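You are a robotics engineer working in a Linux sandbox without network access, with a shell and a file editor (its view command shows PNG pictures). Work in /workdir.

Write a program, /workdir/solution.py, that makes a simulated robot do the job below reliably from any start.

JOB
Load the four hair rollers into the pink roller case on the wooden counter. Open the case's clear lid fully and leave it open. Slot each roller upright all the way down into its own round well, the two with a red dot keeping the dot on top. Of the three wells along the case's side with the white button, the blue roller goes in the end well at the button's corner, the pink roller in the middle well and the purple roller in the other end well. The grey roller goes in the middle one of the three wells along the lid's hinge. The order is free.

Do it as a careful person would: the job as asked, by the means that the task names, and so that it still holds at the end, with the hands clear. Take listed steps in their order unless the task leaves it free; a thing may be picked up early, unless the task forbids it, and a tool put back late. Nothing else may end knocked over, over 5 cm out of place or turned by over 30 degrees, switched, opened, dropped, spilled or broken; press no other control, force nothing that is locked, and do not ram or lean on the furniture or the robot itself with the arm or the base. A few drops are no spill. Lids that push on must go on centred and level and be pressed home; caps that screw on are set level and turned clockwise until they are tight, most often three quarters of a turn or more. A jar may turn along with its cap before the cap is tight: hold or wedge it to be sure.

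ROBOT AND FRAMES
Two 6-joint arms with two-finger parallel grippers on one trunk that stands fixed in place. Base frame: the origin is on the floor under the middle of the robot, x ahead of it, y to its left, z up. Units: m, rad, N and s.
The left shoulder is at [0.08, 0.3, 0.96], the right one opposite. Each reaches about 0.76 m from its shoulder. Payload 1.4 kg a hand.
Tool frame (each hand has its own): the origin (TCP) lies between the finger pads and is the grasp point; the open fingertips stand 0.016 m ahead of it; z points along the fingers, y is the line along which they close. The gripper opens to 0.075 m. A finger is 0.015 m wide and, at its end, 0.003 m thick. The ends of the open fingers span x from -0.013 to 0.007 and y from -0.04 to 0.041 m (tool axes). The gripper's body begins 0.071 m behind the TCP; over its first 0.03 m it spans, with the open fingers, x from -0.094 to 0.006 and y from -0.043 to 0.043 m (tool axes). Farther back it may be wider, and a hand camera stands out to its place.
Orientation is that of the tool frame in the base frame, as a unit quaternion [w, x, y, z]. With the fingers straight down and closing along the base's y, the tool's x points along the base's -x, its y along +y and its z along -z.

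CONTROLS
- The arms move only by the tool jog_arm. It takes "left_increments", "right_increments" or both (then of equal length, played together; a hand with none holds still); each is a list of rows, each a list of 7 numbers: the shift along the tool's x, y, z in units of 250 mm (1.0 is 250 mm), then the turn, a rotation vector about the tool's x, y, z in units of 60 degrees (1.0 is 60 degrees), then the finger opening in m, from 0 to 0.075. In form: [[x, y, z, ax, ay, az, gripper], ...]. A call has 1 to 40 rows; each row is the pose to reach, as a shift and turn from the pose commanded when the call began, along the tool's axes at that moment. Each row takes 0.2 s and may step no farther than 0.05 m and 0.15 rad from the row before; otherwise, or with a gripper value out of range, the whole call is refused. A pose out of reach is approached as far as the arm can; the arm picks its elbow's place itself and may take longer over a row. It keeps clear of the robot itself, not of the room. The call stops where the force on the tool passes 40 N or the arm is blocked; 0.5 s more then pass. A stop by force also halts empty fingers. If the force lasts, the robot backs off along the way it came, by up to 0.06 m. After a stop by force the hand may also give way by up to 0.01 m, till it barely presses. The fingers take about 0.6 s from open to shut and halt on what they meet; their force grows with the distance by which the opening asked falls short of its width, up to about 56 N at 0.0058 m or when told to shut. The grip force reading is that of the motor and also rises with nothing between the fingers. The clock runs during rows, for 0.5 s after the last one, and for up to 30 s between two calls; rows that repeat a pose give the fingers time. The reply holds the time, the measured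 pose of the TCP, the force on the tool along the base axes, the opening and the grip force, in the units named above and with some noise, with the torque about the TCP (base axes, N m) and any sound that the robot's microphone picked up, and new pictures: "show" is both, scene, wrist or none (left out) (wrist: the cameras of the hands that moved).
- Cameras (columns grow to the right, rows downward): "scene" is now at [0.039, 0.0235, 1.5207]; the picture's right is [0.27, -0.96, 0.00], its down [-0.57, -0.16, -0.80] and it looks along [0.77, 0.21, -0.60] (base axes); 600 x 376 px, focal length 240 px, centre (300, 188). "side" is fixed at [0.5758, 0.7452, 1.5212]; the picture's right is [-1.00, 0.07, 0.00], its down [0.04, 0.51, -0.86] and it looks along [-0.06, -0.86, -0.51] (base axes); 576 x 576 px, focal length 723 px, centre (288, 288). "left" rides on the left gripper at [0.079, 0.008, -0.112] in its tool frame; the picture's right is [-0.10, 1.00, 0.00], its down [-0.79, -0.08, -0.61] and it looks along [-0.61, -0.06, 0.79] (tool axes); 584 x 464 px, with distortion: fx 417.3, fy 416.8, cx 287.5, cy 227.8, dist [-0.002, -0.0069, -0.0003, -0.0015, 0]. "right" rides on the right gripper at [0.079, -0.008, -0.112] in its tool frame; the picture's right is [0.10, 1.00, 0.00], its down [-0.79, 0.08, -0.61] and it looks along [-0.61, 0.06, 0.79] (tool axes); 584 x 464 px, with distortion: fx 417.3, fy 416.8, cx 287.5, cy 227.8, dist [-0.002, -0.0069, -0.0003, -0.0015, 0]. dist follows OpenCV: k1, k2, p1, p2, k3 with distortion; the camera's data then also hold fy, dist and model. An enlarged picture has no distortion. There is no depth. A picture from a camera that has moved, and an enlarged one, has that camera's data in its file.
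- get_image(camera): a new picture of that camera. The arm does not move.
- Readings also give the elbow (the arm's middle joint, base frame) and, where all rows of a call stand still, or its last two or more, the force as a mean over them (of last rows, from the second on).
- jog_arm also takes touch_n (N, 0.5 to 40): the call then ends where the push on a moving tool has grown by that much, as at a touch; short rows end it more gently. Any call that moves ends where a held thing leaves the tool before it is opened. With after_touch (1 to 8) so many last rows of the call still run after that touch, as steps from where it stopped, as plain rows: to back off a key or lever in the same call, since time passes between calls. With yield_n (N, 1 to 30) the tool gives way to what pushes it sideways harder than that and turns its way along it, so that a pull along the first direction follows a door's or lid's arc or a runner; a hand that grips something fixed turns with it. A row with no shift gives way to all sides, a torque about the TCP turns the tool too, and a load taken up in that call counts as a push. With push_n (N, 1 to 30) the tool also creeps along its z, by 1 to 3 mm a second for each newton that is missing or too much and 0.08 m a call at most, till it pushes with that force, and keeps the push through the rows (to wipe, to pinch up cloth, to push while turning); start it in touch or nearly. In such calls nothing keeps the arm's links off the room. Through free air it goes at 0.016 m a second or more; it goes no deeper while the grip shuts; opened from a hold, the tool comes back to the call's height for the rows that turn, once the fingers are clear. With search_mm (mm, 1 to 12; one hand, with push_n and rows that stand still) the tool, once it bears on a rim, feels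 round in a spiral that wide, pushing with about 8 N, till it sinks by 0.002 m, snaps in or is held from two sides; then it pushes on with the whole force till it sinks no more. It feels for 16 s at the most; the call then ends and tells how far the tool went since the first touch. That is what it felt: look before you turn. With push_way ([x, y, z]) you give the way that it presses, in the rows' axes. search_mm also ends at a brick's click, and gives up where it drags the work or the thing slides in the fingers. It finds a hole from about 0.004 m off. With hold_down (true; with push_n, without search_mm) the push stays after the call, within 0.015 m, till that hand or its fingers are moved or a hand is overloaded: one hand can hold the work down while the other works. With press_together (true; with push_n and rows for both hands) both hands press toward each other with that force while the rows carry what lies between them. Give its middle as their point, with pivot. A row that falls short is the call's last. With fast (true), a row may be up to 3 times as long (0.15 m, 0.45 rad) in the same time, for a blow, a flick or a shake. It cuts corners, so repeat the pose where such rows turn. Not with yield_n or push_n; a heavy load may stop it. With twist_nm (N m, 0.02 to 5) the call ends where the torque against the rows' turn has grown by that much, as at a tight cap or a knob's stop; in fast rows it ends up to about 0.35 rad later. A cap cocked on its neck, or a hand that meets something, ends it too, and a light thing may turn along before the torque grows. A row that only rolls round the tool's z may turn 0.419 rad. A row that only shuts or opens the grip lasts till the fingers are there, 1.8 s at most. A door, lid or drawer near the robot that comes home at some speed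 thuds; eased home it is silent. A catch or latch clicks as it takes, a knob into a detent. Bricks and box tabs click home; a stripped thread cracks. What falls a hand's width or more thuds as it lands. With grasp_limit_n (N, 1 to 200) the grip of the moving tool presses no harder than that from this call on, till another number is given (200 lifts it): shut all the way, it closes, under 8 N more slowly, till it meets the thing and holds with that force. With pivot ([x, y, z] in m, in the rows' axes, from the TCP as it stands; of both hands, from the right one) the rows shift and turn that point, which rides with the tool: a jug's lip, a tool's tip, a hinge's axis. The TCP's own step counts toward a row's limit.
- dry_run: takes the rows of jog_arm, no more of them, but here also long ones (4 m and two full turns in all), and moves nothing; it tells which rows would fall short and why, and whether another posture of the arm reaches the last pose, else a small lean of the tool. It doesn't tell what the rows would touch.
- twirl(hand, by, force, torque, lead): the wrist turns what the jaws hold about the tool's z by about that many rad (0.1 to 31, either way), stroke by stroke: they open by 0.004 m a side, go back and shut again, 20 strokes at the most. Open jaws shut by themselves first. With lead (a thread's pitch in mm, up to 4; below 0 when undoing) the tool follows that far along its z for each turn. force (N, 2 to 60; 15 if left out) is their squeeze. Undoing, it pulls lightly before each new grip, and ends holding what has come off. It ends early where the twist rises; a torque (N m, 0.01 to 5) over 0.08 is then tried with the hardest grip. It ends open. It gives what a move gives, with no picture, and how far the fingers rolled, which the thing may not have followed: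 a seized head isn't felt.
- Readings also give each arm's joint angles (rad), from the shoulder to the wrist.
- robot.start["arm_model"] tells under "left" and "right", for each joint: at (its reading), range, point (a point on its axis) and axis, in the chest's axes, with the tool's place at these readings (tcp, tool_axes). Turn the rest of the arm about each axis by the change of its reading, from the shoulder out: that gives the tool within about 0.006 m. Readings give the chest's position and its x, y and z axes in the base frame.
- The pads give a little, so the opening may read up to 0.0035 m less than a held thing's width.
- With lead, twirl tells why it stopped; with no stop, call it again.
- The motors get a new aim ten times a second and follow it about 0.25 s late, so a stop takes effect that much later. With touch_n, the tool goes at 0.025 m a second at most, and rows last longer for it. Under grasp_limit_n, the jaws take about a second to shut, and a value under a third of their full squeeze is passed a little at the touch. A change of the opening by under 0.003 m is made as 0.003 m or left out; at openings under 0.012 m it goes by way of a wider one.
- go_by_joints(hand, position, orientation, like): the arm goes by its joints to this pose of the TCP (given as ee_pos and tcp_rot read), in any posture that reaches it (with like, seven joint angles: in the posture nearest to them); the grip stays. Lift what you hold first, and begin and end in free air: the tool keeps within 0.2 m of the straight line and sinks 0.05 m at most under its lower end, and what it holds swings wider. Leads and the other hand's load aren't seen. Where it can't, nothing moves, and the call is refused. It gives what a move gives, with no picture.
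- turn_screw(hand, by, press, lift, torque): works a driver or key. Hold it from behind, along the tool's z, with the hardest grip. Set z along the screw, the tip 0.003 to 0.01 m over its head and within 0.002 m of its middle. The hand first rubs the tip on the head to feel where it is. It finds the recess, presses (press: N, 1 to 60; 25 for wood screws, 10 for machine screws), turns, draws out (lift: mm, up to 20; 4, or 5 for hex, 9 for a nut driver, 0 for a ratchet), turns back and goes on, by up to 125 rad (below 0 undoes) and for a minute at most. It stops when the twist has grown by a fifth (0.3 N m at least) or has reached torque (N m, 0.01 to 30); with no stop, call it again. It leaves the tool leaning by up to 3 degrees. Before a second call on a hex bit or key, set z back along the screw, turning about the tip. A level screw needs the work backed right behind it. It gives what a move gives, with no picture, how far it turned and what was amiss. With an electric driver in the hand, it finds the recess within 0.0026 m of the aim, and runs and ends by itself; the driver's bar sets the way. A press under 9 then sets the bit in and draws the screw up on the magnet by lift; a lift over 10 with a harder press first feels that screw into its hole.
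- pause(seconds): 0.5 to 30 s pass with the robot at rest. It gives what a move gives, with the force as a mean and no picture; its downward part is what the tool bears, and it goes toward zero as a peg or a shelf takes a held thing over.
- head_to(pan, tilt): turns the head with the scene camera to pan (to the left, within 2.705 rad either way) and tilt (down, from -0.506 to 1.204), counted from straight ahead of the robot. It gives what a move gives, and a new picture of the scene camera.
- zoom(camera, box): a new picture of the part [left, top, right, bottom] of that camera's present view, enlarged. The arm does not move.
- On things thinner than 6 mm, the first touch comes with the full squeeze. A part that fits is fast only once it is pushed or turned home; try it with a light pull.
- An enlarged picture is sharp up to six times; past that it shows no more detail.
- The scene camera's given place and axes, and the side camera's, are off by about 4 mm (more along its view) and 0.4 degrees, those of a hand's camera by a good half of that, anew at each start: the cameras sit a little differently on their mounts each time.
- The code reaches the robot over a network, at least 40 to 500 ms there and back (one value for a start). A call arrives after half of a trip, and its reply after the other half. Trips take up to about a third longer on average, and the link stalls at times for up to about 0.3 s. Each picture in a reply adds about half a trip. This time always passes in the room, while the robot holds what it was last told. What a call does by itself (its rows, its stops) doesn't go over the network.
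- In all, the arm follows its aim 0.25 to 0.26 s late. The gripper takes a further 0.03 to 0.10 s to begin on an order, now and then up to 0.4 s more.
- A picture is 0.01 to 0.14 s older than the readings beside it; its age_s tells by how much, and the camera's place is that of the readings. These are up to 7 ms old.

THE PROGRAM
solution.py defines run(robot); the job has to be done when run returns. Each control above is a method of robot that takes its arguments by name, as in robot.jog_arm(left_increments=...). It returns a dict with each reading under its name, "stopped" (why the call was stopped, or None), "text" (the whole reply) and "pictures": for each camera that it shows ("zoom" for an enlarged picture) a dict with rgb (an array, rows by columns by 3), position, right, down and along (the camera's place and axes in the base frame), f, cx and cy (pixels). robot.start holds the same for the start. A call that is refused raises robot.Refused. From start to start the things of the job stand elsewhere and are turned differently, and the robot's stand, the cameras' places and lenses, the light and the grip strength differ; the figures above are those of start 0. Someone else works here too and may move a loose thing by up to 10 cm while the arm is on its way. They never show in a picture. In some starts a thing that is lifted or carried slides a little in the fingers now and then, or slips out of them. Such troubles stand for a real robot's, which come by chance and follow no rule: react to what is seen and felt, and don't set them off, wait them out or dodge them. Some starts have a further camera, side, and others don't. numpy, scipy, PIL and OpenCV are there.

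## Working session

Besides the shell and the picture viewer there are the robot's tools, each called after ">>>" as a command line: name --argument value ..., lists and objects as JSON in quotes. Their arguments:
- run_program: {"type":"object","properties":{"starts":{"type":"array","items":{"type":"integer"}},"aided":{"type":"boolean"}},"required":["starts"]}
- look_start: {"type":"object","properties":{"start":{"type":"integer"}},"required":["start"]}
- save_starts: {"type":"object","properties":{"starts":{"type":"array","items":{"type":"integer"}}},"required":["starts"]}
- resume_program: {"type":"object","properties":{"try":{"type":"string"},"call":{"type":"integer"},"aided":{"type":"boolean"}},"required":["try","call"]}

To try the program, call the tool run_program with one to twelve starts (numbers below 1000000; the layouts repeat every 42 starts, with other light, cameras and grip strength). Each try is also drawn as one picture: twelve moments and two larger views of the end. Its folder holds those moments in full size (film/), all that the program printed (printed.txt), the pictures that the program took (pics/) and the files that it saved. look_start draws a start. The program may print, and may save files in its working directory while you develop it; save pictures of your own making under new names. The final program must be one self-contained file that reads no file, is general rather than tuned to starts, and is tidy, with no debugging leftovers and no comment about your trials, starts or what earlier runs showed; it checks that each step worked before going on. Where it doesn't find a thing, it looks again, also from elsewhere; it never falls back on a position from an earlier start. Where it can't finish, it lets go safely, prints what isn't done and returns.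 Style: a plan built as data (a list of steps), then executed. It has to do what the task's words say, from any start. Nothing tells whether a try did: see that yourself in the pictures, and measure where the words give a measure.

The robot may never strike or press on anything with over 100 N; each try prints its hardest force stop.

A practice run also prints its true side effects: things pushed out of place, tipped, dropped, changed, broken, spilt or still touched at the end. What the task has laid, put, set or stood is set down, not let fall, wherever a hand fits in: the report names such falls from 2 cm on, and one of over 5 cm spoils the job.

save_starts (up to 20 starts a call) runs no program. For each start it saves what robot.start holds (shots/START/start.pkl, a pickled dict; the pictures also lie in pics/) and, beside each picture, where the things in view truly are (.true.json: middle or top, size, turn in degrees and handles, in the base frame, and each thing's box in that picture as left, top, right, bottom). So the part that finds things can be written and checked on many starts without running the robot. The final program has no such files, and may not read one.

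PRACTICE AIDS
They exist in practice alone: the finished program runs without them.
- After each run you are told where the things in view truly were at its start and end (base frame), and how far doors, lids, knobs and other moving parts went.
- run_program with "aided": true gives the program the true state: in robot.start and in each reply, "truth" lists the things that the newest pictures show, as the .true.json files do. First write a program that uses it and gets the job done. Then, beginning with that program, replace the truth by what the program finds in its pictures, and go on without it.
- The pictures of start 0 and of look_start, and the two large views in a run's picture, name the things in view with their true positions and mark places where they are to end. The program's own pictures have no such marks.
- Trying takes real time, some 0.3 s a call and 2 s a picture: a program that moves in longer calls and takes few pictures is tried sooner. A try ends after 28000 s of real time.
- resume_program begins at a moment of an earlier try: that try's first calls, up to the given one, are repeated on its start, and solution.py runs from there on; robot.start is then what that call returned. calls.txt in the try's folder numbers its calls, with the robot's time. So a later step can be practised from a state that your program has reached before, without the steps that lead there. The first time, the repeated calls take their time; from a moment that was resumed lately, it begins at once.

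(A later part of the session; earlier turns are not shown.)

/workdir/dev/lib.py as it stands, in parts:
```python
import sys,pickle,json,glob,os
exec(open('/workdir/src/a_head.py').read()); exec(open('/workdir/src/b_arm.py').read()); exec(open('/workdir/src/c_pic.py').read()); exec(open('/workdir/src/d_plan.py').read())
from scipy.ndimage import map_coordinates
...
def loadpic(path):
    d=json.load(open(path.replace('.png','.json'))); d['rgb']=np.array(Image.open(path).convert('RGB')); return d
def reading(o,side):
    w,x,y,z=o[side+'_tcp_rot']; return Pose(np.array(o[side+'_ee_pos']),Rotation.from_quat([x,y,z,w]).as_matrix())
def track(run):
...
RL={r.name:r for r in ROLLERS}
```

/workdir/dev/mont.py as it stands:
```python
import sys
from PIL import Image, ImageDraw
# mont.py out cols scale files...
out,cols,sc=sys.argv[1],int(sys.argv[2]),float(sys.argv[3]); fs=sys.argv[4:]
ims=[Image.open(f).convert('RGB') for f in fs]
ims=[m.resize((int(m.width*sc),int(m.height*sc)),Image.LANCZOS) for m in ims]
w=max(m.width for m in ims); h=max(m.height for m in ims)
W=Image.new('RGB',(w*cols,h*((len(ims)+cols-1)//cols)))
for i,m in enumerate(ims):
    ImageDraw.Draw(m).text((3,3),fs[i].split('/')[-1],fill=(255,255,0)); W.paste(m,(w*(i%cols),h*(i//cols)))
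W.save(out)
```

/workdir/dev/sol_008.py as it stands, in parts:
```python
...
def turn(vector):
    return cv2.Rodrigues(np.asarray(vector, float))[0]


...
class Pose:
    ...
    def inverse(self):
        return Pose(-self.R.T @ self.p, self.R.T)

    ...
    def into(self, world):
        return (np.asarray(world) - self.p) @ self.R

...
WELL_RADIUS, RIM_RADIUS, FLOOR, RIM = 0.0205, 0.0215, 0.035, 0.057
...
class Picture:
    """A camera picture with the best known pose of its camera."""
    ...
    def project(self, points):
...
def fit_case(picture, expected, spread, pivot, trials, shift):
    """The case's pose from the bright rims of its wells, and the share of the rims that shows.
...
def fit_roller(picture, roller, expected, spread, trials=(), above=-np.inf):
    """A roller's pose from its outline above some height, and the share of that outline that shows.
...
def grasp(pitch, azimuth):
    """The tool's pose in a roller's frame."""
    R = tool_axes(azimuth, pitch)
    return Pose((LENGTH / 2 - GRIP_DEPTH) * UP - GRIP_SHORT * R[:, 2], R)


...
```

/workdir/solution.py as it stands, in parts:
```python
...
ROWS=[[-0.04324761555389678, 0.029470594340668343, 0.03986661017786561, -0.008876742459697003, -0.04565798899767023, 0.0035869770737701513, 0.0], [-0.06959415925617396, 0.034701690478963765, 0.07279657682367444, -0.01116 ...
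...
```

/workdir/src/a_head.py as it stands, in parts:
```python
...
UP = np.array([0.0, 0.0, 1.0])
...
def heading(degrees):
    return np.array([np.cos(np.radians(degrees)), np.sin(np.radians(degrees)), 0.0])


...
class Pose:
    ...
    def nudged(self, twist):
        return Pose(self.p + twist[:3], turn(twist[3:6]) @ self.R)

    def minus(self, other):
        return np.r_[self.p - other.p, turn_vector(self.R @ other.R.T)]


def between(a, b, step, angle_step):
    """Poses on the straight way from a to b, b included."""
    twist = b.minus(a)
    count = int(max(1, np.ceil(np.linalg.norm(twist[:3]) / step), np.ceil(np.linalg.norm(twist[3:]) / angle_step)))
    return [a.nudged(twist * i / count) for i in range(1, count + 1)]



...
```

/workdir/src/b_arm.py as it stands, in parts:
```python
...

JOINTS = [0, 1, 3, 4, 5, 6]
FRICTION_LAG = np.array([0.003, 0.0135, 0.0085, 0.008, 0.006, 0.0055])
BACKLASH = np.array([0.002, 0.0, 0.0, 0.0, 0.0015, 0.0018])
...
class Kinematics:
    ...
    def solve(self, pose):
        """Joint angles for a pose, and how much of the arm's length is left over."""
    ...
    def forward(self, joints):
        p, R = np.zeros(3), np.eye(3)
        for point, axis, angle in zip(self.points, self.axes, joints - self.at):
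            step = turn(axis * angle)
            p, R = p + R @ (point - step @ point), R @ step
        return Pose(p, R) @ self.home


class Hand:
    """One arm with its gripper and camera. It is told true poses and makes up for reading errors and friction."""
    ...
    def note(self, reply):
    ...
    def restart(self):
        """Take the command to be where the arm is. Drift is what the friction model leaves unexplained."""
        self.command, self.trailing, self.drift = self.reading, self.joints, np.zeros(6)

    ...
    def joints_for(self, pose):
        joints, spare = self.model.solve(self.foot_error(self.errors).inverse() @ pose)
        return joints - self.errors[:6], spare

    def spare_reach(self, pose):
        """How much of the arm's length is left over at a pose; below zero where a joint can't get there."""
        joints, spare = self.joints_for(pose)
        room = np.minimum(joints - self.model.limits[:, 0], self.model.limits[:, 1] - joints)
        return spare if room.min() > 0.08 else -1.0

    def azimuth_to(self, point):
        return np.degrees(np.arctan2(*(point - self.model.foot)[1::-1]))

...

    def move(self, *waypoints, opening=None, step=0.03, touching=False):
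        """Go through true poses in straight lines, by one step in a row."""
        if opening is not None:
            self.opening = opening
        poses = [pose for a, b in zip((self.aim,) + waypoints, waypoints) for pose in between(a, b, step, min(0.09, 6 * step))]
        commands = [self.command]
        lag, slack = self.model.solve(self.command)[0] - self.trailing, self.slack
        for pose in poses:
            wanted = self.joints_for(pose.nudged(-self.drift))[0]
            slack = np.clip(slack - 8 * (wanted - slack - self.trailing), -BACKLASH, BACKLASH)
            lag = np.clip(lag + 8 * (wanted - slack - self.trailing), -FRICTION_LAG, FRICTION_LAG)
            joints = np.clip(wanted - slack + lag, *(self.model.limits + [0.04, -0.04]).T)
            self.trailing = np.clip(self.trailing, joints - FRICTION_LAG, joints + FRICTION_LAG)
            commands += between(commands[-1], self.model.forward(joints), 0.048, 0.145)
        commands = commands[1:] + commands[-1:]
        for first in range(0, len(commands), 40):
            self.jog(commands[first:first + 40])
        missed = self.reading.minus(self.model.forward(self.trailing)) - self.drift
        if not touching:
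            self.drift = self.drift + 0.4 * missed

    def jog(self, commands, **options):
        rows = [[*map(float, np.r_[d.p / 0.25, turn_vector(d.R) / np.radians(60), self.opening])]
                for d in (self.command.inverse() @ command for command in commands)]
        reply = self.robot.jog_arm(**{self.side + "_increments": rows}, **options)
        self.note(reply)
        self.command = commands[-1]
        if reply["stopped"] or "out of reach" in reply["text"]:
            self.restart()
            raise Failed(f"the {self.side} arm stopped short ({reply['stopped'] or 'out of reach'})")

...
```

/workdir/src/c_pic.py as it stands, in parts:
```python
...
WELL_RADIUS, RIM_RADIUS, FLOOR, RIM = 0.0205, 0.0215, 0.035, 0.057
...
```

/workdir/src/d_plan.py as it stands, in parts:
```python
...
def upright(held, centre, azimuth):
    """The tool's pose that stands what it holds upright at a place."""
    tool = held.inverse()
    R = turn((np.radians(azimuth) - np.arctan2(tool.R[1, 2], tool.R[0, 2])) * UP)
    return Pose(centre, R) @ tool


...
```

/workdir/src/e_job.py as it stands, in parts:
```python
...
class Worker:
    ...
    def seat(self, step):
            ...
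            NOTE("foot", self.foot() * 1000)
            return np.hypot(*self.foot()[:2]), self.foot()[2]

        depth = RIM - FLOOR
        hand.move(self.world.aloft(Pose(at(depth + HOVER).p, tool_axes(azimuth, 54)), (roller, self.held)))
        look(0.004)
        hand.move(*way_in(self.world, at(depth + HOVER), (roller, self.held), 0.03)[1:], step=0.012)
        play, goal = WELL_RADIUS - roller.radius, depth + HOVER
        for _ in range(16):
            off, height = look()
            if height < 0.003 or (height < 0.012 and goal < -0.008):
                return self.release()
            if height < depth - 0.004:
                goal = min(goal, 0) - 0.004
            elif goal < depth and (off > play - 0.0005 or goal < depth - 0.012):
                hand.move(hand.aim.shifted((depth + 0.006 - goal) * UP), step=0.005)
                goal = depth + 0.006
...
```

```bash
cd /workdir; cp dev/sol_008.py solution.py; cat >> dev/lib.py <<'E'
def looks(run):
    """call -> (picture with calibrated pose, tcp pose, truth list)"""
    start,log,notes=pickle.load(open(run+'/log.pkl','rb'))
    files=[f for f in sorted(glob.glob(run+'/pics/*.png')) if ('_left' in f or '_right' in f) and '/000_' not in f]
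    L=[n for n in notes if n[0]=='look']; assert len(L)==len(files),(len(L),len(files))
    out={}
    for f,(_,call,side,cp,cR,tp,tR) in zip(files,L):
        def make(f=f,cp=cp,cR=cR):
            p=Picture(loadpic(f)); p.pose=Pose(cp,cR); return p
        out[call]=(make,Pose(tp,tR),log[call-1][2].get('truth'),f)
    return out
def show(p,items,name=None,sc=2):
    im=cv2.resize(p.rgb[...,::-1],None,fx=sc,fy=sc,interpolation=cv2.INTER_CUBIC)
    for P,col in items:
        for u,v in p.project(P): cv2.circle(im,(int(round((u+.5)*sc-.5)),int(round((v+.5)*sc-.5))),1,col,-1)
    if name: cv2.imwrite(name,im)
    return im
E
cat > dev/t18.py <<'E'
exec(open('dev/lib.py').read())
L=looks('runs/008_start0')
c0=Pose(np.array([.715,-.010,.848]),turn([0,0,.017])); ro=RL['grey']
for peek,end in((74,106),(129,161),(184,216)):
    mk,tcp,T,f=L[peek]; p=mk()
    case,q=fit_case(p,c0,np.diag([.004]*3+[.012]*3),tcp.p,[np.zeros(6)],25)
    held=grasp(73,0).inverse()
    S=np.zeros((6,6)); S[:3,:3],S[3:,3:]=tcp.R*[.004,.002,.004],tcp.R*[.015,.1,.015]
    pose,qh=fit_roller(p,ro,tcp@held,S); held=tcp.inverse()@pose
    print('peek',peek,q,qh)
    for c in range(peek+2,end+1,2):
        mk,tcp,T,f=L[c]; p=mk()
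        t=min([r for r in T if r['name']=='heated roller'],key=lambda r:np.linalg.norm(r['centre']-tcp.p))
        ws=[r for r in T if r['name']=='back middle roller well']; w=np.array(ws[0]['top']) if ws else np.array([.738,-.011,.885])
        tr=(np.array(t['centre'])-w)*1000
        a=(case.into((tcp@held).p)-[.026,0,FLOOR])*1000
        c2,q2=fit_case(p,case,np.diag([.002]*3+[.004]*3),tcp.p,[np.zeros(6)],14)
        b=(c2.into((tcp@held).p)-[.026,0,FLOOR])*1000
        print(c,'true',tr.round(0),'camh %.0f'%((p.pose.p[2]-.905)*1000),'peek-only err',(a-tr).round(1),'refit %.2f'%q2,(b-tr).round(1),len(ws))
E
python dev/t18.py
```

```text
peek 74 0.4618055555555556 0.8482142857142857
76 true [-7.  3. 52.] camh 25 peek-only err [ 8.9 -4.6 23.5] refit 0.00 [ 8.9 -4.6 23.5] 1
78 true [-2.  3. 52.] camh 8 peek-only err [ 4.5 -2.7  4.1] refit 0.09 [ 3.  -4.1  6.4] 1
80 true [-1.  0. 49.] camh 1 peek-only err [ 2.6 -2.4  3.2] refit 0.26 [ 1.9 -5.  -0.4] 1
82 true [-1. -1. 56.] camh 7 peek-only err [ 2.2 -2.3  2.5] refit 0.17 [0.8 2.6 0.2] 1
84 true [-2.  1. 53.] camh -1 peek-only err [ 1.6 -2.   3.2] refit 0.23 [ 1.  -2.2 -0.6] 1
86 true [-7. -4. 65.] camh 14 peek-only err [ 1.5 -1.9  2.7] refit 0.11 [0.  0.4 0.7] 1
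88 true [-7. -2. 52.] camh 0 peek-only err [ 1.9 -1.7  5. ] refit 0.24 [ 0.4 -5.2  1.1] 1
90 true [-6. -2. 53.] camh -0 peek-only err [ 1.1 -1.3  4.7] refit 0.14 [-0.2 -5.5  1.1] 1
92 true [-6. -2. 57.] camh 1 peek-only err [ 1.6 -1.6  4.8] refit 0.22 [ 1.8 -0.   0.8] 1
94 true [-5. -5. 54.] camh -2 peek-only err [ 1.3 -0.3  2.5] refit 0.23 [ 0.5 -0.9 -0.5] 1
96 true [-1. -6. 53.] camh -10 peek-only err [ 1.2 -2.   2.7] refit 0.05 [-0.5  0.2  1.8] 1
98 true [-3. -5. 64.] camh 6 peek-only err [ 1.2 -1.2  4.2] refit 0.09 [ 1.2 -1.7 -0.2] 1
100 true [-5. -5. 69.] camh 14 peek-only err [ 2.4 -1.   2.9] refit 0.00 [ 2.4 -1.   2.9] 1
102 true [-6. -3. 52.] camh -1 peek-only err [ 2.2 -1.3  4.2] refit 0.13 [1.1 1.1 1.2] 1
104 true [-6. -3. 52.] camh -1 peek-only err [ 1.6 -1.5  4.9] refit 0.11 [-0.8 -2.4  1.7] 1
106 true [-6. -4. 55.] camh 1 peek-only err [ 2.2 -0.7  5.4] refit 0.19 [ 2.3 -0.4  1.1] 1
peek 129 0.4722222222222222 0.8482142857142857
131 true [-4.  2. 59.] camh 12 peek-only err [ 2.2 -0.8  0.1] refit 0.28 [ 0.4 -0.1 -1.7] 1
133 true [-1.  1. 55.] camh 9 peek-only err [ 2.4 -1.5  2.4] refit 0.24 [ 0.5 -0.4  0.6] 1
135 true [ 0.  2. 52.] camh 5 peek-only err [ 1.7 -1.6  3.5] refit 0.15 [ 1.  -6.8  1.3] 1
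137 true [ 1. -2. 52.] camh 0 peek-only err [ 0.8 -1.6  4.1] refit 0.25 [ 0.5 -1.  -0.1] 1
139 true [ 3. -6. 75.] camh 18 peek-only err [ 1.1 -2.1  1.7] refit 0.00 [ 1.1 -2.1  1.7] 1
141 true [ 1. -6. 54.] camh 3 peek-only err [ 1.4 -0.7  3.6] refit 0.38 [ 1.4 -2.3  0.8] 1
143 true [ 1. -4. 52.] camh 0 peek-only err [1.3 0.  4.1] refit 0.23 [ 0.6 -1.8  0.8] 1
145 true [ 1. -3. 61.] camh 7 peek-only err [ 1.2 -1.7  2.2] refit 0.09 [0.7 1.1 0.3] 1
147 true [ 3. -4. 52.] camh -5 peek-only err [ 1.2 -1.8  2.4] refit 0.07 [4.1 1.1 0.5] 1
149 true [ 0. -4. 62.] camh 9 peek-only err [1.7 0.  3.7] refit 0.09 [ 1.6 -0.9  0.5] 1
151 true [ 2. -2. 52.] camh -3 peek-only err [-0.1 -2.4  1.8] refit 0.12 [-5.2 -0.7 -1.5] 1
153 true [ 2. -5. 52.] camh -5 peek-only err [ 1.2 -1.7  1.8] refit 0.05 [1.1 2.5 0.5] 1
155 true [ 4. -5. 52.] camh -7 peek-only err [ 1.1 -1.1  1.4] refit 0.07 [2.4 1.3 0.7] 1
157 true [ 1. -3. 68.] camh 14 peek-only err [ 1.  -1.6  2.8] refit 0.00 [ 1.  -1.6  2.8] 1
159 true [ 1. -4. 57.] camh 3 peek-only err [ 1.1 -0.8  2.2] refit 0.15 [-4.6  5.7  1.2] 1
161 true [ 2. -4. 52.] camh -3 peek-only err [ 1.6 -1.8  1.8] refit 0.12 [ 4.1 -0.3 -1.8] 1
peek 184 0.4756944444444444 0.8482142857142857
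186 true [-2.  2. 62.] camh 13 peek-only err [ 2.2 -1.2  2.6] refit 0.22 [-0.3  0.4  1. ] 1
188 true [-1.  2. 53.] camh 5 peek-only err [ 2.4 -2.1  3.1] refit 0.20 [2.3 1.1 0.7] 1
190 true [ 1.  0. 52.] camh 1 peek-only err [ 1.1 -2.2  4.1] refit 0.23 [ 1.2 -1.6  0.8] 1
192 true [ 0. -2. 54.] camh 3 peek-only err [ 1.8 -1.9  4.5] refit 0.33 [2.4 0.1 1.2] 1
194 true [ 2. -1. 52.] camh -4 peek-only err [ 1.8 -1.9  3.2] refit 0.06 [ 2.3  2.5 -0.1] 1
196 true [ 1. -2. 66.] camh 11 peek-only err [ 1.9 -1.1  3.4] refit 0.07 [ 0.3 -0.5  0.9] 1
198 true [-1.  0. 61.] camh 8 peek-only err [ 1.8 -2.7  2.5] refit 0.16 [-1.4  2.4  0.8] 1
200 true [ 0. -5. 56.] camh 3 peek-only err [ 1.7 -1.9  2.6] refit 0.13 [ 4.3 -2.   0.9] 1
202 true [-2. -3. 53.] camh 0 peek-only err [ 1.5 -2.4  3.3] refit 0.23 [ 1.3 -2.2 -0.6] 1
204 true [-3. -4. 53.] camh 1 peek-only err [ 0.9 -1.8  3.3] refit 0.29 [ 0.9 -1.7  0.3] 1
206 true [-4. -6. 53.] camh 1 peek-only err [ 1.3 -1.8  4. ] refit 0.16 [ 0.8 -1.9  0.3] 1
208 true [-4. -7. 58.] camh 5 peek-only err [ 0.9 -1.9  3.4] refit 0.15 [-1.6  2.5  0.8] 1
210 true [-3. -8. 54.] camh 0 peek-only err [ 0.8 -2.1  2.1] refit 0.31 [ 0.7 -2.1  0.3] 1
212 true [ 0. -9. 53.] camh -7 peek-only err [ 0.6 -1.1  2.9] refit 0.06 [3.9 0.4 0.8] 1
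214 true [-3. -9. 67.] camh 10 peek-only err [ 1.2 -0.6  2.7] refit 0.04 [ 1.4 -1.4  2. ] 1
216 true [-4. -9. 65.] camh 9 peek-only err [ 2.  -1.1  1.7] refit 0.11 [0.5 1.  0.4] 1
```

```bash
cd /workdir; python - <<'E'
import re
s=open('src/b_arm.py').read()
old=s[s.index("    def move(self"):s.index("    def jog(self")]
new='''    def timed(self, waypoints, step):
        """Joint angles, row by row, for straight lines through true poses. The last rows slow down."""
        poses = [self.aim]
        for pose in waypoints:
            poses += between(poses[-1], pose, step / 2, 2 * step)
        path = np.array([self.joints_for(pose.nudged(-self.drift))[0] for pose in poses])
        moved = np.linalg.norm(np.diff([pose.p for pose in poses], axis=0), axis=1)
        rows = np.cumsum(np.r_[0, np.maximum(moved, np.abs(np.diff(path, axis=0)).max(1) / 5) / step + 1e-6])
        left = np.r_[0, np.cumsum(np.minimum(np.arange(1, rows[-1] + 5) * EASE, 1))]
        times = rows[-1] - left[left < rows[-1]][::-1]
        return np.transpose([np.interp(times, rows, joint) for joint in path.T])

    def move(self, *waypoints, opening=None, step=0.025, touching=False):
        """Go through true poses, by at most one step in a row, with the command leading by the joints' friction."""
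        if opening is not None:
            self.opening = opening
        commands = [self.command]
        lag, slack = self.model.solve(self.command)[0] - self.trailing, self.slack
        for wanted in self.timed(waypoints, step):
            slack = np.clip(slack - 8 * (wanted - slack - self.trailing), -BACKLASH, BACKLASH)
            lag = np.clip(lag + 8 * (wanted - slack - self.trailing), -FRICTION_LAG, FRICTION_LAG)
            joints = np.clip(wanted - slack + lag, *(self.model.limits + [0.04, -0.04]).T)
            self.trailing = np.clip(self.trailing, joints - FRICTION_LAG, joints + FRICTION_LAG)
            commands += between(commands[-1], self.model.forward(joints), 0.048, 0.145)
        commands = commands[1:] + commands[-1:]
        if RELAX:
            commands += [commands[-1], self.model.forward(self.trailing)]
        for first in range(0, len(commands), 40):
            self.jog(commands[first:first + 40])
        missed = self.reading.minus(self.model.forward(self.trailing)) - self.drift
        if not touching:
            self.drift = self.drift + GAIN * missed

'''
s=s.replace(old,new).replace("JOINTS = [0","EASE, RELAX, GAIN = 0.25, False, 0.4\nJOINTS = [0")
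open('src/b_arm.py','w').write(s)
E
cat > dev/exp1.py <<'E'
def run(robot):
    global RELAX,GAIN
    import pickle
    class R:
        start=START
        def __getattr__(s,n): return getattr(robot,n)
    h=Hand(R(),'left'); h.errors=ERR; h.note(LAST); h.restart(); h.command=Pose(*CMD)
    h.trailing=h.joints.copy(); h.opening=0.0
    held=grasp(74,0).inverse(); out=[]
    rng=np.random.default_rng(0)
    well=np.array([.741,-.010,.848+RIM+.03+.024]); az=-16.5
    rad=heading(h.azimuth_to(well)); tan=np.cross(UP,rad)
    def go(tag,pose,step):
        h.move(pose,step=step); f=(h.pose@held).out(-.03*UP)-(pose@held).out(-.03*UP)
        out.append((tag,np.array([f@rad,f@tan,f[2]])*1000,h.joints,h.trailing,h.model.solve(h.command)[0],h.spare_reach(pose)))
    for trial in range(24):
        v=trial%4; RELAX=v%2==1; st=(0.003,0.006)[v//2]
        o=rng.normal(0,.0015,3)*[.6,1,0]; o=o[0]*rad+o[1]*tan
        top=upright(held,well+.016*UP,az)
        go((v,0),Pose(top.p-.04*rad+.005*UP,turn(np.radians(12)*tan)@top.R),0.012)
        go((v,1),upright(held,well+.016*UP+o,az),0.008)
        o=o+rng.normal(0,.001)*tan+rng.normal(0,.001)*rad
        for k,z in enumerate((.010,.004,-.002,-.010)):
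            go((v,2+k),upright(held,well+z*UP+o,az),st)
    pickle.dump(out,open('exp.pkl','wb'))
E
cat > dev/mkexp.py <<'E'
exec(open('dev/lib.py').read())
start,log,notes=pickle.load(open('runs/008_start0/log.pkl','rb'))
_,tr=track('runs/008_start0'); r=[r for r in tr['left'][1] if r['i']==73][0]
st={k:v for k,v in start.items() if k not in('truth','pictures','text')}
st['pictures']={'left':{k:(v if k!='rgb' else np.zeros((4,4,3),np.uint8)) for k,v in start['pictures']['left'].items()}}
err=np.array([-6.5,4.7,13.1,52.0,-32.4,61.6,19.1,5.4,-3.6,9.4,-9.0,-2.1,-0.249,2.3,2.3,-3.6,-0.360])/1000
last={k:v for k,v in log[72][2].items() if k.startswith('left')}
blob=pickle.dumps((st,err,last,(r['cmd'].p,r['cmd'].R)),2)
src=''.join(open(f'src/{n}.py').read() for n in('a_head','b_arm','c_pic','d_plan'))
open('solution.py','w').write(src+f'\nimport pickle\nSTART,ERR,LAST,CMD=pickle.loads({blob!r})\n'+open(sys.argv[1]).read())
E
python dev/mkexp.py dev/exp1.py
```

```text
(no output)
```

>>> resume_program --try "008_start0" --call 74

```text
start 0: the program crashed; ended at 223 s after 37 calls; force stops 0; side effects: hot roller is still touched; picture: runs/010_start0/film.png
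truly, at the start (base frame, m): heated roller set lid middle [0.689, -0.01, 0.938], turned to -0.0 degrees (shut 0.0, open 105.0); heated roller middle [0.496, 0.068, 0.88], turned -174.0 degrees; back middle roller well top [0.736, -0.01, 0.885], turned -90.0 degrees; heated roller middle [0.571, 0.173, 0.88], turned -137.0 degrees; front left roller well top [0.684, 0.05, 0.885], turned -90.0 degrees; hair curler middle [0.552, -0.036, 0.88], turned 52.0 degrees; front middle roller well top [0.684, -0.01, 0.885], turned -90.0 degrees; hair curler middle [0.536, -0.232, 0.88], turned -87.0 degrees; front right roller well top [0.684, -0.07, 0.885], turned -90.0 degrees; morning pill organiser Sunday lid middle [0.525, 0.347, 0.872], turned to -0.0 degrees (shut 0.0, open 115.0); morning pill organiser Friday lid middle [0.523, 0.409, 0.872], turned to -0.0 degrees (shut 0.0, open 115.0); morning pill organiser Thursday lid middle [0.522, 0.44, 0.872], turned to -0.0 degrees (shut 0.0, open 115.0); morning pill organiser middle [0.525, 0.44, 0.86], turned -88.0 degrees; morning pill organiser Wednesday lid middle [0.521, 0.471, 0.872], turned to -0.0 degrees (shut 0.0, open 115.0); morning pill organiser Tuesday lid middle [0.52, 0.502, 0.872], turned to -0.0 degrees (shut 0.0, open 115.0); face cloth middle [0.595, -0.48, 0.855], its own corners [[0.474, -0.424, 0.853], [0.474, -0.427, 0.859], [0.713, -0.429, 0.859], [0.714, -0.426, 0.853]], 59% lying open
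truly, at the end (base frame, m): heated roller set lid middle [0.774, -0.011, 1.046], turned to 105.0 degrees (shut 0.0, open 105.0); heated roller middle [0.68, 0.018, 0.951], turned -152.0 degrees; back middle roller well top [0.738, -0.011, 0.885], turned -89.0 degrees; heated roller middle [0.571, 0.173, 0.88], turned -137.0 degrees; front left roller well top [0.685, 0.048, 0.885], turned -89.0 degrees; hair curler middle [0.552, -0.036, 0.88], turned 52.0 degrees; front middle roller well top [0.686, -0.012, 0.885], turned -89.0 degrees; hair curler middle [0.536, -0.232, 0.88], turned -87.0 degrees; front right roller well top [0.687, -0.072, 0.885], turned -89.0 degrees; heated roller set middle [0.712, -0.012, 0.904], turned -89.0 degrees; heated roller set power button middle [0.642, -0.062, 0.868], slid to -0.0 (shut 0.0, open 0.003); heated roller set cord middle [0.823, -0.008, 0.882]; heated roller set plug middle [0.9, -0.01, 0.871], turned -91.0 degrees; aroma diffuser lid middle [0.81, 0.24, 0.973], turned to -0.0 degrees (shut 0.0, open 105.0); aroma diffuser middle [0.81, 0.24, 0.897], turned -90.0 degrees; face cloth middle [0.595, -0.48, 0.855], its own corners [[0.474, -0.424, 0.853], [0.474, -0.427, 0.859], [0.713, -0.429, 0.859], [0.714, -0.426, 0.853]], 59% lying open
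truly, parts that move: heated roller set lid turns from 0 (shut) to 105 (open) degrees: -0 at the start, -0 to 105 on the way, 105 at the end; morning pill organiser Sunday lid turns from 0 (shut) to 115 (open) degrees: -0 at the start, -0 to -0 on the way, -0 at the end; morning pill organiser Friday lid turns from 0 (shut) to 115 (open) degrees: -0 at the start, -0 to -0 on the way, -0 at the end; morning pill organiser Thursday lid turns from 0 (shut) to 115 (open) degrees: -0 at the start, -0 to -0 on the way, -0 at the end; morning pill organiser Wednesday lid turns from 0 (shut) to 115 (open) degrees: -0 at the start, -0 to -0 on the way, -0 at the end; morning pill organiser Tuesday lid turns from 0 (shut) to 115 (open) degrees: -0 at the start, -0 to -0 on the way, -0 at the end; heated roller set power button slides from 0 (shut) to 3 (open) mm: -0 at the start, -0 to -0 on the way, -0 at the end; aroma diffuser lid turns from 0 (shut) to 105 (open) degrees: -0 at the start, -0 to -0 on the way, -0 at the end
Traceback (most recent call last):
  File "solution.py", line 951, in run
    go((v,0),Pose(top.p-.04*rad+.005*UP,turn(np.radians(12)*tan)@top.R),0.012)
    ~~^^^^^^^^^^^^^^^^^^^^^^^^^^^^^^^^^^^^^^^^^^^^^^^^^^^^^^^^^^^^^^^^^^^^^^^^
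  File "solution.py", line 945, in go
    h.move(pose,step=step); f=(h.pose@held).out(-.03*UP)-(pose@held).out(-.03*UP)
    ~~~~~~^^^^^^^^^^^^^^^^
  File "solution.py", line 258, in move
    self.jog(commands[first:first + 40])
    ~~~~~~~~^^^^^^^^^^^^^^^^^^^^^^^^^^^^
  File "solution.py", line 271, in jog
    raise Failed(f"the {self.side} arm stopped short ({reply['stopped'] or 'out of reach'})")
<run_path>.Failed: the left arm stopped short (stopped in row 13 (left hand): the arm was blocked; the commanded pose is now the measured one)
```

```bash
cd /workdir; ls runs/010_start0 runs/010_start0/film; tail -5 runs/010_start0/calls.txt; python dev/mont.py view/m1.png 2 1 $(ls runs/010_start0/film/*.png | tail -2)
```

```text
runs/010_start0:
calls.txt
film
film.png
pics
printed.txt
solution.py

runs/010_start0/film:
00_128s.png
01_136s.png
02_143s.png
03_151s.png
04_161s.png
05_169s.png
06_169s.png
07_181s.png
08_192s.png
09_203s.png
10_215s.png
11_223s.png
107 212.8 s jog_arm
108 215.1 s jog_arm
109 217.3 s jog_arm
110 219.5 s jog_arm
111 223.2 s jog_arm
```

View /workdir/view/m1.png

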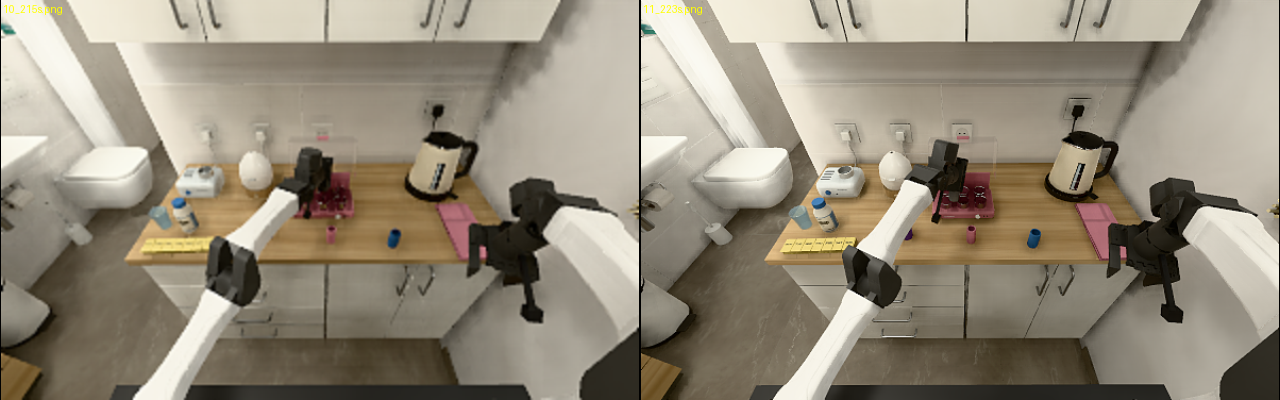

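```bash
cd /workdir; python - <<'E'
s=open('dev/exp1.py').read()
s=s.replace("""        h.move(pose,step=step); f=""","""        st=None
        try: h.move(pose,step=step)
        except Failed as e: st=str(e)
        tr=[r['centre'] for r in robot.get_image(camera='left')['truth'] if r['name']=='heated roller'] if st or tag[1] in(0,5) and len(out)<48 else None
        f=""").replace("h.spare_reach(pose)))","h.spare_reach(pose),h.drift,st,tr,h.pose.p,pose.p,ROWS[-1]))\n        pickle.dump(out,open('exp.pkl','wb'))")
s=s.replace("        def __getattr__(s,n): return getattr(robot,n)","""        def jog_arm(s,**k):
            o=robot.jog_arm(**k); ROWS.append((k,o['text'])); return o""").replace("    class R:","    ROWS=[]\n    class R:").replace("range(24)","range(16)")
open('dev/exp1.py','w').write(s)
E
python dev/mkexp.py dev/exp1.py
```

```text
(no output)
```

>>> resume_program --try "008_start0" --call 74 --aided true

```text
start 0: the program ran to its end; ended at 366 s after 134 calls; force stops 0; side effects: hot roller is still touched; picture: runs/011_start0/film.png
truly, at the start (base frame, m): heated roller set lid middle [0.689, -0.01, 0.938], turned to -0.0 degrees (shut 0.0, open 105.0); heated roller middle [0.496, 0.068, 0.88], turned -174.0 degrees; back middle roller well top [0.736, -0.01, 0.885], turned -90.0 degrees; heated roller middle [0.571, 0.173, 0.88], turned -137.0 degrees; front left roller well top [0.684, 0.05, 0.885], turned -90.0 degrees; hair curler middle [0.552, -0.036, 0.88], turned 52.0 degrees; front middle roller well top [0.684, -0.01, 0.885], turned -90.0 degrees; hair curler middle [0.536, -0.232, 0.88], turned -87.0 degrees; front right roller well top [0.684, -0.07, 0.885], turned -90.0 degrees; morning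 pill organiser Sunday lid middle [0.525, 0.347, 0.872], turned to -0.0 degrees (shut 0.0, open 115.0); morning pill organiser Friday lid middle [0.523, 0.409, 0.872], turned to -0.0 degrees (shut 0.0, open 115.0); morning pill organiser Thursday lid middle [0.522, 0.44, 0.872], turned to -0.0 degrees (shut 0.0, open 115.0); morning pill organiser middle [0.525, 0.44, 0.86], turned -88.0 degrees; morning pill organiser Wednesday lid middle [0.521, 0.471, 0.872], turned to -0.0 degrees (shut 0.0, open 115.0); morning pill organiser Tuesday lid middle [0.52, 0.502, 0.872], turned to -0.0 degrees (shut 0.0, open 115.0); face cloth middle [0.595, -0.48, 0.855], its own corners [[0.474, -0.424, 0.853], [0.474, -0.427, 0.859], [0.713, -0.429, 0.859], [0.714, -0.426, 0.853]], 59% lying open
truly, at the end (base frame, m): heated roller set lid middle [0.774, -0.011, 1.046], turned to 105.0 degrees (shut 0.0, open 105.0); heated roller middle [0.734, -0.008, 0.952], turned -152.0 degrees; back middle roller well top [0.738, -0.011, 0.885], turned -89.0 degrees; heated roller middle [0.571, 0.173, 0.88], turned -137.0 degrees; front left roller well top [0.685, 0.048, 0.885], turned -89.0 degrees; hair curler middle [0.552, -0.036, 0.88], turned 52.0 degrees; front middle roller well top [0.686, -0.012, 0.885], turned -89.0 degrees; hair curler middle [0.536, -0.232, 0.88], turned -87.0 degrees; front right roller well top [0.687, -0.072, 0.885], turned -89.0 degrees; heated roller set middle [0.712, -0.012, 0.904], turned -89.0 degrees; heated roller set cord middle [0.823, -0.008, 0.882]; heated roller set power button middle [0.642, -0.062, 0.868], slid to -0.0 (shut 0.0, open 0.003); heated roller set plug middle [0.9, -0.01, 0.871], turned -91.0 degrees; aroma diffuser lid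 middle [0.81, 0.24, 0.973], turned to -0.0 degrees (shut 0.0, open 105.0); aroma diffuser middle [0.81, 0.24, 0.897], turned -90.0 degrees; face cloth middle [0.595, -0.48, 0.855], its own corners [[0.474, -0.424, 0.853], [0.474, -0.427, 0.859], [0.713, -0.429, 0.859], [0.714, -0.426, 0.853]], 59% lying open
truly, parts that move: heated roller set lid turns from 0 (shut) to 105 (open) degrees: -0 at the start, -0 to 105 on the way, 105 at the end; morning pill organiser Sunday lid turns from 0 (shut) to 115 (open) degrees: -0 at the start, -0 to -0 on the way, -0 at the end; morning pill organiser Friday lid turns from 0 (shut) to 115 (open) degrees: -0 at the start, -0 to -0 on the way, -0 at the end; morning pill organiser Thursday lid turns from 0 (shut) to 115 (open) degrees: -0 at the start, -0 to -0 on the way, -0 at the end; morning pill organiser Wednesday lid turns from 0 (shut) to 115 (open) degrees: -0 at the start, -0 to -0 on the way, -0 at the end; morning pill organiser Tuesday lid turns from 0 (shut) to 115 (open) degrees: -0 at the start, -0 to -0 on the way, -0 at the end; heated roller set power button slides from 0 (shut) to 3 (open) mm: -0 at the start, -0 to -0 on the way, -0 at the end; aroma diffuser lid turns from 0 (shut) to 105 (open) degrees: -0 at the start, -0 to -0 on the way, -0 at the end
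```

```bash
cd /workdir; cat > dev/t19.py <<'E'
import pickle,sys,numpy as np
np.set_printoptions(precision=1,suppress=True,linewidth=220)
o=pickle.load(open(sys.argv[1]+'/exp.pkl','rb'))
for i in range(0,len(o),6):
    print(o[i][0][0],' '.join('%+5.1f%+5.1f%+6.1f%s|'%(*r[1],'!' if r[7] else ' ') for r in o[i:i+6]),'drift',o[i+5][6][:3]*1000,'spare %.1f'%(o[i+1][5]*1000))
print()
for r in o[:14]+[r for r in o if r[7]]:
    print(r[0],'q-cmd',(r[2]-r[4])*1000,'trail-cmd',(r[3]-r[4])*1000,'rows',len(r[11][0]['left_increments']),None if r[8] is None else (np.array(r[8][0])-r[9])*1000,r[7])
E
python dev/t19.py runs/011_start0
```

```text
0  -3.0 -1.2 -10.4 |  -0.3 +2.8  +0.1 |  -1.2 -1.8  -6.0 |  -1.9 -0.6  -4.9 |  -1.8 +0.3  -1.2 |  -0.8 +0.2  +1.6 | drift [-1.5  0.2 -8.6] spare 2.9
1  -4.6 +1.7 -16.1 |  +1.7 +0.4  -8.3 |  -0.4 -1.4 +17.0 |  +1.9 -0.6 +11.8 |  +0.3 +1.5  -1.0 |  -1.0 -0.3  -0.5 | drift [-0.3  1.  -7.9] spare 2.8
2  -5.2 -2.2 -20.2 |  +3.1 +2.0 +13.9 |  +0.7 -1.3 +10.5 |  -0.4 +1.1  +2.3 |  -0.2 +0.2  +1.1 |  +0.2 +0.0  -0.8 | drift [-0.5  0.6 -5.5] spare 3.6
3  -3.9 -1.6 -11.8 |  -0.3 +1.2  -6.6 |  +0.1 -1.0  +1.4 |  +2.2 -0.6 +11.0 |  -2.2 +0.7  -8.9 |  -0.7 +0.4  +7.4 | drift [-0.9  0.2 -9.1] spare 3.6
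0  -4.4 +0.6 -12.0 |  +5.0 +2.2 +11.1 |  +0.1 -1.6  +3.7 |  -1.5 +0.6  -4.1 |  -1.4 -0.9  -0.7 |  -1.4 -0.4  +0.6 | drift [ -1.1   0.4 -10.2] spare 3.2
1  -3.0 -0.6  -8.6 |  +2.4 +0.5 +17.5 |  +0.4 +0.6  +2.5 |  -1.3 +1.1  -6.2 |  -0.5 +0.1  +4.9 |  -0.9 +0.0  -5.2 | drift [-0.8  0.7 -8.6] spare 2.9
2  -4.1 +0.1 -16.7 |  +2.9 +1.7  +9.1 |  +0.5 +0.5  +5.2 |  -2.1 -0.9  -3.1 |  -1.2 +0.5  -0.9 |  +1.0 -1.1  +9.4 | drift [-0.6  1.4 -8. ] spare 3.9
3  -0.5 -1.3  +3.4 |  -0.8 -1.0  -1.6 |  -0.4 -1.5  -5.0 |  +0.1 +0.3  -7.5 |  -1.0 -0.0  -6.9 |  +0.7 +0.8  +3.7 | drift [ -0.2  -0.6 -13.8] spare 2.6
0  -3.5 -0.7 -13.3 |  -8.9 +1.4 -22.1!|  +2.6 +1.1  +4.4 |  +2.6 +1.4  +8.9!|  +3.6 +0.9 +11.1!|  +4.4 -0.4 +22.4!| drift [0. 0. 0.] spare 4.2
1  -0.8 -1.4  +5.9 |  +0.1 -0.9 -14.3 |  +1.7 -2.4  +9.6 |  +2.5 -2.3  -2.4 |  +0.3 +0.2  -7.4!|  +5.0 +0.4 +28.9!| drift [0. 0. 0.] spare 3.4
2  -2.8 +0.6  +8.3 |  +1.7 +0.4 -11.0 |  +2.1 +0.2  +4.9 |  +2.1 +0.3 +11.0!|  +3.3 -0.3 +19.9!|  +6.3 -1.6 +34.7!| drift [0. 0. 0.] spare 2.6
3 +10.2 -0.9 +33.3!|  +5.3 -2.8 +42.5 |  +0.4 -0.9  -9.9 |  +5.0 -0.5 +12.2 |  +4.7 -0.7 +16.9!|  +5.2 -0.7 +27.8!| drift [0. 0. 0.] spare 2.7
0  -2.5 -0.8  -1.9 |  +0.3 -1.0  -2.8 |  +0.7 -0.4  +0.6 |  +2.5 -0.3 +11.5!|  +2.8 -0.1  +9.2!|  +5.6 -0.6 +17.2!| drift [0. 0. 0.] spare 3.3
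1  -1.7 -0.8  -5.2 |  -0.9 +1.8  -4.0 |  +2.7 +0.8  +5.5!|  +4.3 +0.4 +18.0!|  +5.4 -1.0 +29.7!|  +6.3 -0.4 +36.3!| drift [0. 0. 0.] spare 3.4
2  +1.9 -1.1 +14.6 |  -0.3 +1.8  -9.0 |  +0.1 +0.0  -2.5 |  +1.8 -0.5  +7.9 |  +1.3 +0.2  +1.4 |  +1.2 +0.2  +9.3!| drift [0. 0. 0.] spare 3.0
3  -2.3 -0.3  -8.9 |  +0.6 -0.3  +3.0 |  -0.4 -1.0  -6.3 |  -0.4 -1.1  -0.1!|  +4.1 +0.7 +13.0 |  +3.4 +0.8 +16.3!| drift [0. 0. 0.] spare 4.1

(0, 0) q-cmd [  3.9 -31.   70.8 -32.9   2.3   7.4] trail-cmd [  3.    4.3 -27.7  10.4   6.    5.5] rows 19 [-18.7   7.2 -36.9] None
(0, 1) q-cmd [  1.  -17.6  27.4   0.2  -3.8   1.1] trail-cmd [  3.  -13.4   8.5   7.9  -6.    5.5] rows 14 None None
(0, 2) q-cmd [ -1.1  27.5 -15.   23.4   8.2  -0.8] trail-cmd [-3.  13.6 -8.5  7.9  6.  -5.5] rows 8 None None
(0, 3) q-cmd [ 2.5 19.8  2.2 17.5 -1.6  6. ] trail-cmd [ 3.  13.6 -8.6  7.9  6.   5.5] rows 6 None None
(0, 4) q-cmd [-2.2 10.5 17.6  7.2 -5.1 -2.8] trail-cmd [-3.  13.7 -8.6  8.  -6.  -5.5] rows 5 None None
(0, 5) q-cmd [-1.9 11.4 10.3  9.7  8.   6. ] trail-cmd [-3.  13.7 -8.6  8.   6.   5.5] rows 6 [ -3.2   1.1 -20. ] None
(1, 0) q-cmd [ -1.6 -15.5  92.6 -24.4  -2.1   0.8] trail-cmd [ -0.    6.5 -13.1   6.6   0.   -0. ] rows 15 [-16.    5.3 -24.1] None
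(1, 1) q-cmd [  1.7  43.7 -28.2  25.3   6.8  -3. ] trail-cmd [-0.   0.1  0.  -0.1  0.  -0. ] rows 16 None None
(1, 2) q-cmd [ 0.5 -8.3 12.   8.6 -2.9 -0.6] trail-cmd [-0.   0.1 -0.1 -0.1  0.  -0. ] rows 13 None None
(1, 3) q-cmd [ -0.4   8.5 -22.2  20.8  -3.9   0.7] trail-cmd [-0.   0.1 -0.1 -0.1  0.  -0. ] rows 9 None None
(1, 4) q-cmd [-0.9  7.3  6.4  0.6  2.6 -2.1] trail-cmd [-0.   0.1 -0.1 -0.   0.  -0. ] rows 9 None None
(1, 5) q-cmd [-3.1  8.  -1.7 15.4 -5.1 -0.1] trail-cmd [-0.   0.2 -0.1 -0.   0.  -0. ] rows 8 [ -3.3  -0.1 -19.9] None
(2, 0) q-cmd [ -1.8  32.1 -14.8  32.4   1.7   0. ] trail-cmd [ -3.    4.4 -27.9  10.5   6.   -5.5] rows 13 [-17.3   6.6 -23.9] None
(2, 1) q-cmd [  1.9  13.6 -42.8  41.5  -1.8   3.3] trail-cmd [  3.  -13.4   8.5   7.9  -6.    5.5] rows 15 None None
(0, 1) q-cmd [0. 0. 0. 0. 0. 0.] trail-cmd [0. 0. 0. 0. 0. 0.] rows 15 [ 0.4 -1.3 74.5] the left arm stopped short (stopped in row 15 (left hand): the arm was blocked (hand on something outside); the commanded pose is now the measured one)
(0, 3) q-cmd [0. 0. 0. 0. 0. 0.] trail-cmd [0. 0. 0. 0. 0. 0.] rows 7 [ -7.6   2.3 -26.2] the left arm stopped short (out of reach)
(0, 4) q-cmd [0. 0. 0. 0. 0. 0.] trail-cmd [0. 0. 0. 0. 0. 0.] rows 12 [ -8.4   2.3 -26.4] the left arm stopped short (out of reach)
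(0, 5) q-cmd [0. 0. 0. 0. 0. 0.] trail-cmd [0. 0. 0. 0. 0. 0.] rows 16 [ -7.3   3.4 -26.7] the left arm stopped short (out of reach)
(1, 4) q-cmd [0. 0. 0. 0. 0. 0.] trail-cmd [0. 0. 0. 0. 0. 0.] rows 9 [ -9.5   3.  -28.1] the left arm stopped short (out of reach)
(1, 5) q-cmd [0. 0. 0. 0. 0. 0.] trail-cmd [0. 0. 0. 0. 0. 0.] rows 16 [ -8.3   1.9 -30.1] the left arm stopped short (out of reach)
(2, 3) q-cmd [0. 0. 0. 0. 0. 0.] trail-cmd [0. 0. 0. 0. 0. 0.] rows 5 [ -9.    2.9 -27.4] the left arm stopped short (out of reach)
(2, 4) q-cmd [0. 0. 0. 0. 0. 0.] trail-cmd [0. 0. 0. 0. 0. 0.] rows 9 [ -7.5   3.6 -27.3] the left arm stopped short (out of reach)
(2, 5) q-cmd [0. 0. 0. 0. 0. 0.] trail-cmd [0. 0. 0. 0. 0. 0.] rows 10 [ -5.5   2.4 -25.9] the left arm stopped short (out of reach)
(3, 0) q-cmd [0. 0. 0. 0. 0. 0.] trail-cmd [0. 0. 0. 0. 0. 0.] rows 13 [-19.8   9.1 -81. ] the left arm stopped short (stopped in row 13 (left hand): the arm was blocked; the commanded pose is now the measured one)
(3, 4) q-cmd [0. 0. 0. 0. 0. 0.] trail-cmd [0. 0. 0. 0. 0. 0.] rows 7 [ -5.1   3.2 -31.2] the left arm stopped short (out of reach)
(3, 5) q-cmd [0. 0. 0. 0. 0. 0.] trail-cmd [0. 0. 0. 0. 0. 0.] rows 11 [ -4.3   2.3 -31.1] the left arm stopped short (out of reach)
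(0, 3) q-cmd [0. 0. 0. 0. 0. 0.] trail-cmd [0. 0. 0. 0. 0. 0.] rows 7 [ -4.    2.8 -30.8] the left arm stopped short (out of reach)
(0, 4) q-cmd [0. 0. 0. 0. 0. 0.] trail-cmd [0. 0. 0. 0. 0. 0.] rows 11 [ -5.7   2.1 -31.6] the left arm stopped short (out of reach)
(0, 5) q-cmd [0. 0. 0. 0. 0. 0.] trail-cmd [0. 0. 0. 0. 0. 0.] rows 15 [ -5.6   2.4 -31.5] the left arm stopped short (out of reach)
(1, 2) q-cmd [0. 0. 0. 0. 0. 0.] trail-cmd [0. 0. 0. 0. 0. 0.] rows 13 [ -6.3   1.3 -30.9] the left arm stopped short (out of reach)
(1, 3) q-cmd [0. 0. 0. 0. 0. 0.] trail-cmd [0. 0. 0. 0. 0. 0.] rows 16 [ -6.    2.  -32.3] the left arm stopped short (out of reach)
(1, 4) q-cmd [0. 0. 0. 0. 0. 0.] trail-cmd [0. 0. 0. 0. 0. 0.] rows 19 [ -4.8   2.3 -31.9] the left arm stopped short (out of reach)
(1, 5) q-cmd [0. 0. 0. 0. 0. 0.] trail-cmd [0. 0. 0. 0. 0. 0.] rows 21 [ -4.7   2.4 -31.5] the left arm stopped short (out of reach)
(2, 5) q-cmd [0. 0. 0. 0. 0. 0.] trail-cmd [0. 0. 0. 0. 0. 0.] rows 5 [ -5.7   3.5 -31.7] the left arm stopped short (out of reach)
(3, 3) q-cmd [0. 0. 0. 0. 0. 0.] trail-cmd [0. 0. 0. 0. 0. 0.] rows 7 [ -6.6   3.  -32.4] the left arm stopped short (out of reach)
(3, 5) q-cmd [0. 0. 0. 0. 0. 0.] trail-cmd [0. 0. 0. 0. 0. 0.] rows 7 [ -5.9   2.3 -31.7] the left arm stopped short (out of reach)
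```

```bash
cd /workdir; cat > dev/t20.py <<'E'
exec(open('dev/lib.py').read())
start,log,notes=pickle.load(open('runs/008_start0/log.pkl','rb'))
class R: pass
R.start=start
h=Hand(R,'left'); print(h.model.links,h.model.limits.T)
for err in (np.zeros(17),np.array([-6.5,4.7,13.1,52.0,-32.4,61.6,19.1,5.4,-3.6,9.4,-9.0,-2.1,-0.249,2.3,2.3,-3.6,-0.360])/1000):
  h.errors=err
  for x in (.741,.716,.706,.689,.654):
    c=np.array([x,-.01,.848+RIM+.03+.014])
    print(x,[(p,round(1000*h.spare_reach(upright(grasp(p,0).inverse(),c,-20)))) for p in (46,52,56,60,64,68,72,76,80,84)])
E
python dev/t20.py
```

```text
[0.2639 0.2522 0.074 ] [[-2.5831 -1.5359  0.0349 -1.5359  0.0349 -2.0595]
 [ 3.0194  2.0595  3.0543  1.5359  3.1067  2.0595]]
0.741 [(46, -103), (52, -78), (56, -62), (60, -47), (64, -33), (68, -20), (72, -8), (76, 3), (80, 13), (84, 21)]
0.716 [(46, -81), (52, -57), (56, -41), (60, -26), (64, -12), (68, 2), (72, 14), (76, 25), (80, 35), (84, 43)]
0.706 [(46, -73), (52, -48), (56, -33), (60, -17), (64, -3), (68, 10), (72, 23), (76, 34), (80, 44), (84, 52)]
0.689 [(46, -59), (52, -34), (56, -18), (60, -3), (64, 11), (68, 25), (72, 37), (76, 48), (80, 58), (84, 67)]
0.654 [(46, -30), (52, -6), (56, 10), (60, 26), (64, 40), (68, 54), (72, 67), (76, 78), (80, 88), (84, 97)]
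0.741 [(46, -90), (52, -65), (56, -50), (60, -34), (64, -20), (68, -7), (72, 6), (76, 17), (80, 27), (84, 35)]
0.716 [(46, -69), (52, -44), (56, -29), (60, -13), (64, 1), (68, 15), (72, 27), (76, 38), (80, 48), (84, 57)]
0.706 [(46, -61), (52, -36), (56, -20), (60, -5), (64, 9), (68, 23), (72, 36), (76, 47), (80, 57), (84, 65)]
0.689 [(46, -47), (52, -22), (56, -6), (60, 9), (64, 24), (68, 37), (72, 50), (76, 61), (80, 71), (84, 80)]
0.654 [(46, -19), (52, 6), (56, 22), (60, 37), (64, 52), (68, 66), (72, 79), (76, 90), (80, 101), (84, 109)]
```

```bash
cd /workdir; python - <<'E'
s=open('dev/exp1.py').read()
a=s.index("    for trial in range"); 
s=s[:a]+'''    for trial in range(24):
        v=trial%2; RELAX=v==1; st=0.004; back=(0.005,0.013,0.03)[trial//8]; v+=10*(trial//8)
        o=rng.normal(0,.0015,3)*[.6,1,0]; o=o[0]*rad+o[1]*tan-back*rad
        top=upright(held,well+.016*UP-back*rad,az)
        go((v,0),Pose(top.p-.045*rad+.005*UP,turn(np.radians(10)*tan)@top.R),0.012)
        go((v,1),upright(held,well+.016*UP+o,az),0.008)
        o=o+rng.normal(0,.001)*tan+rng.normal(0,.001)*rad
        for k,z in enumerate((.010,.004,-.002,-.010)):
            go((v,2+k),upright(held,well+z*UP+o,az),st)
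'''
s=s.replace("if st or tag[1] in(0,5) and len(out)<48 else None","if st else None")
open('dev/exp1.py','w').write(s)
E
python dev/mkexp.py dev/exp1.py
```

```text
(no output)
```

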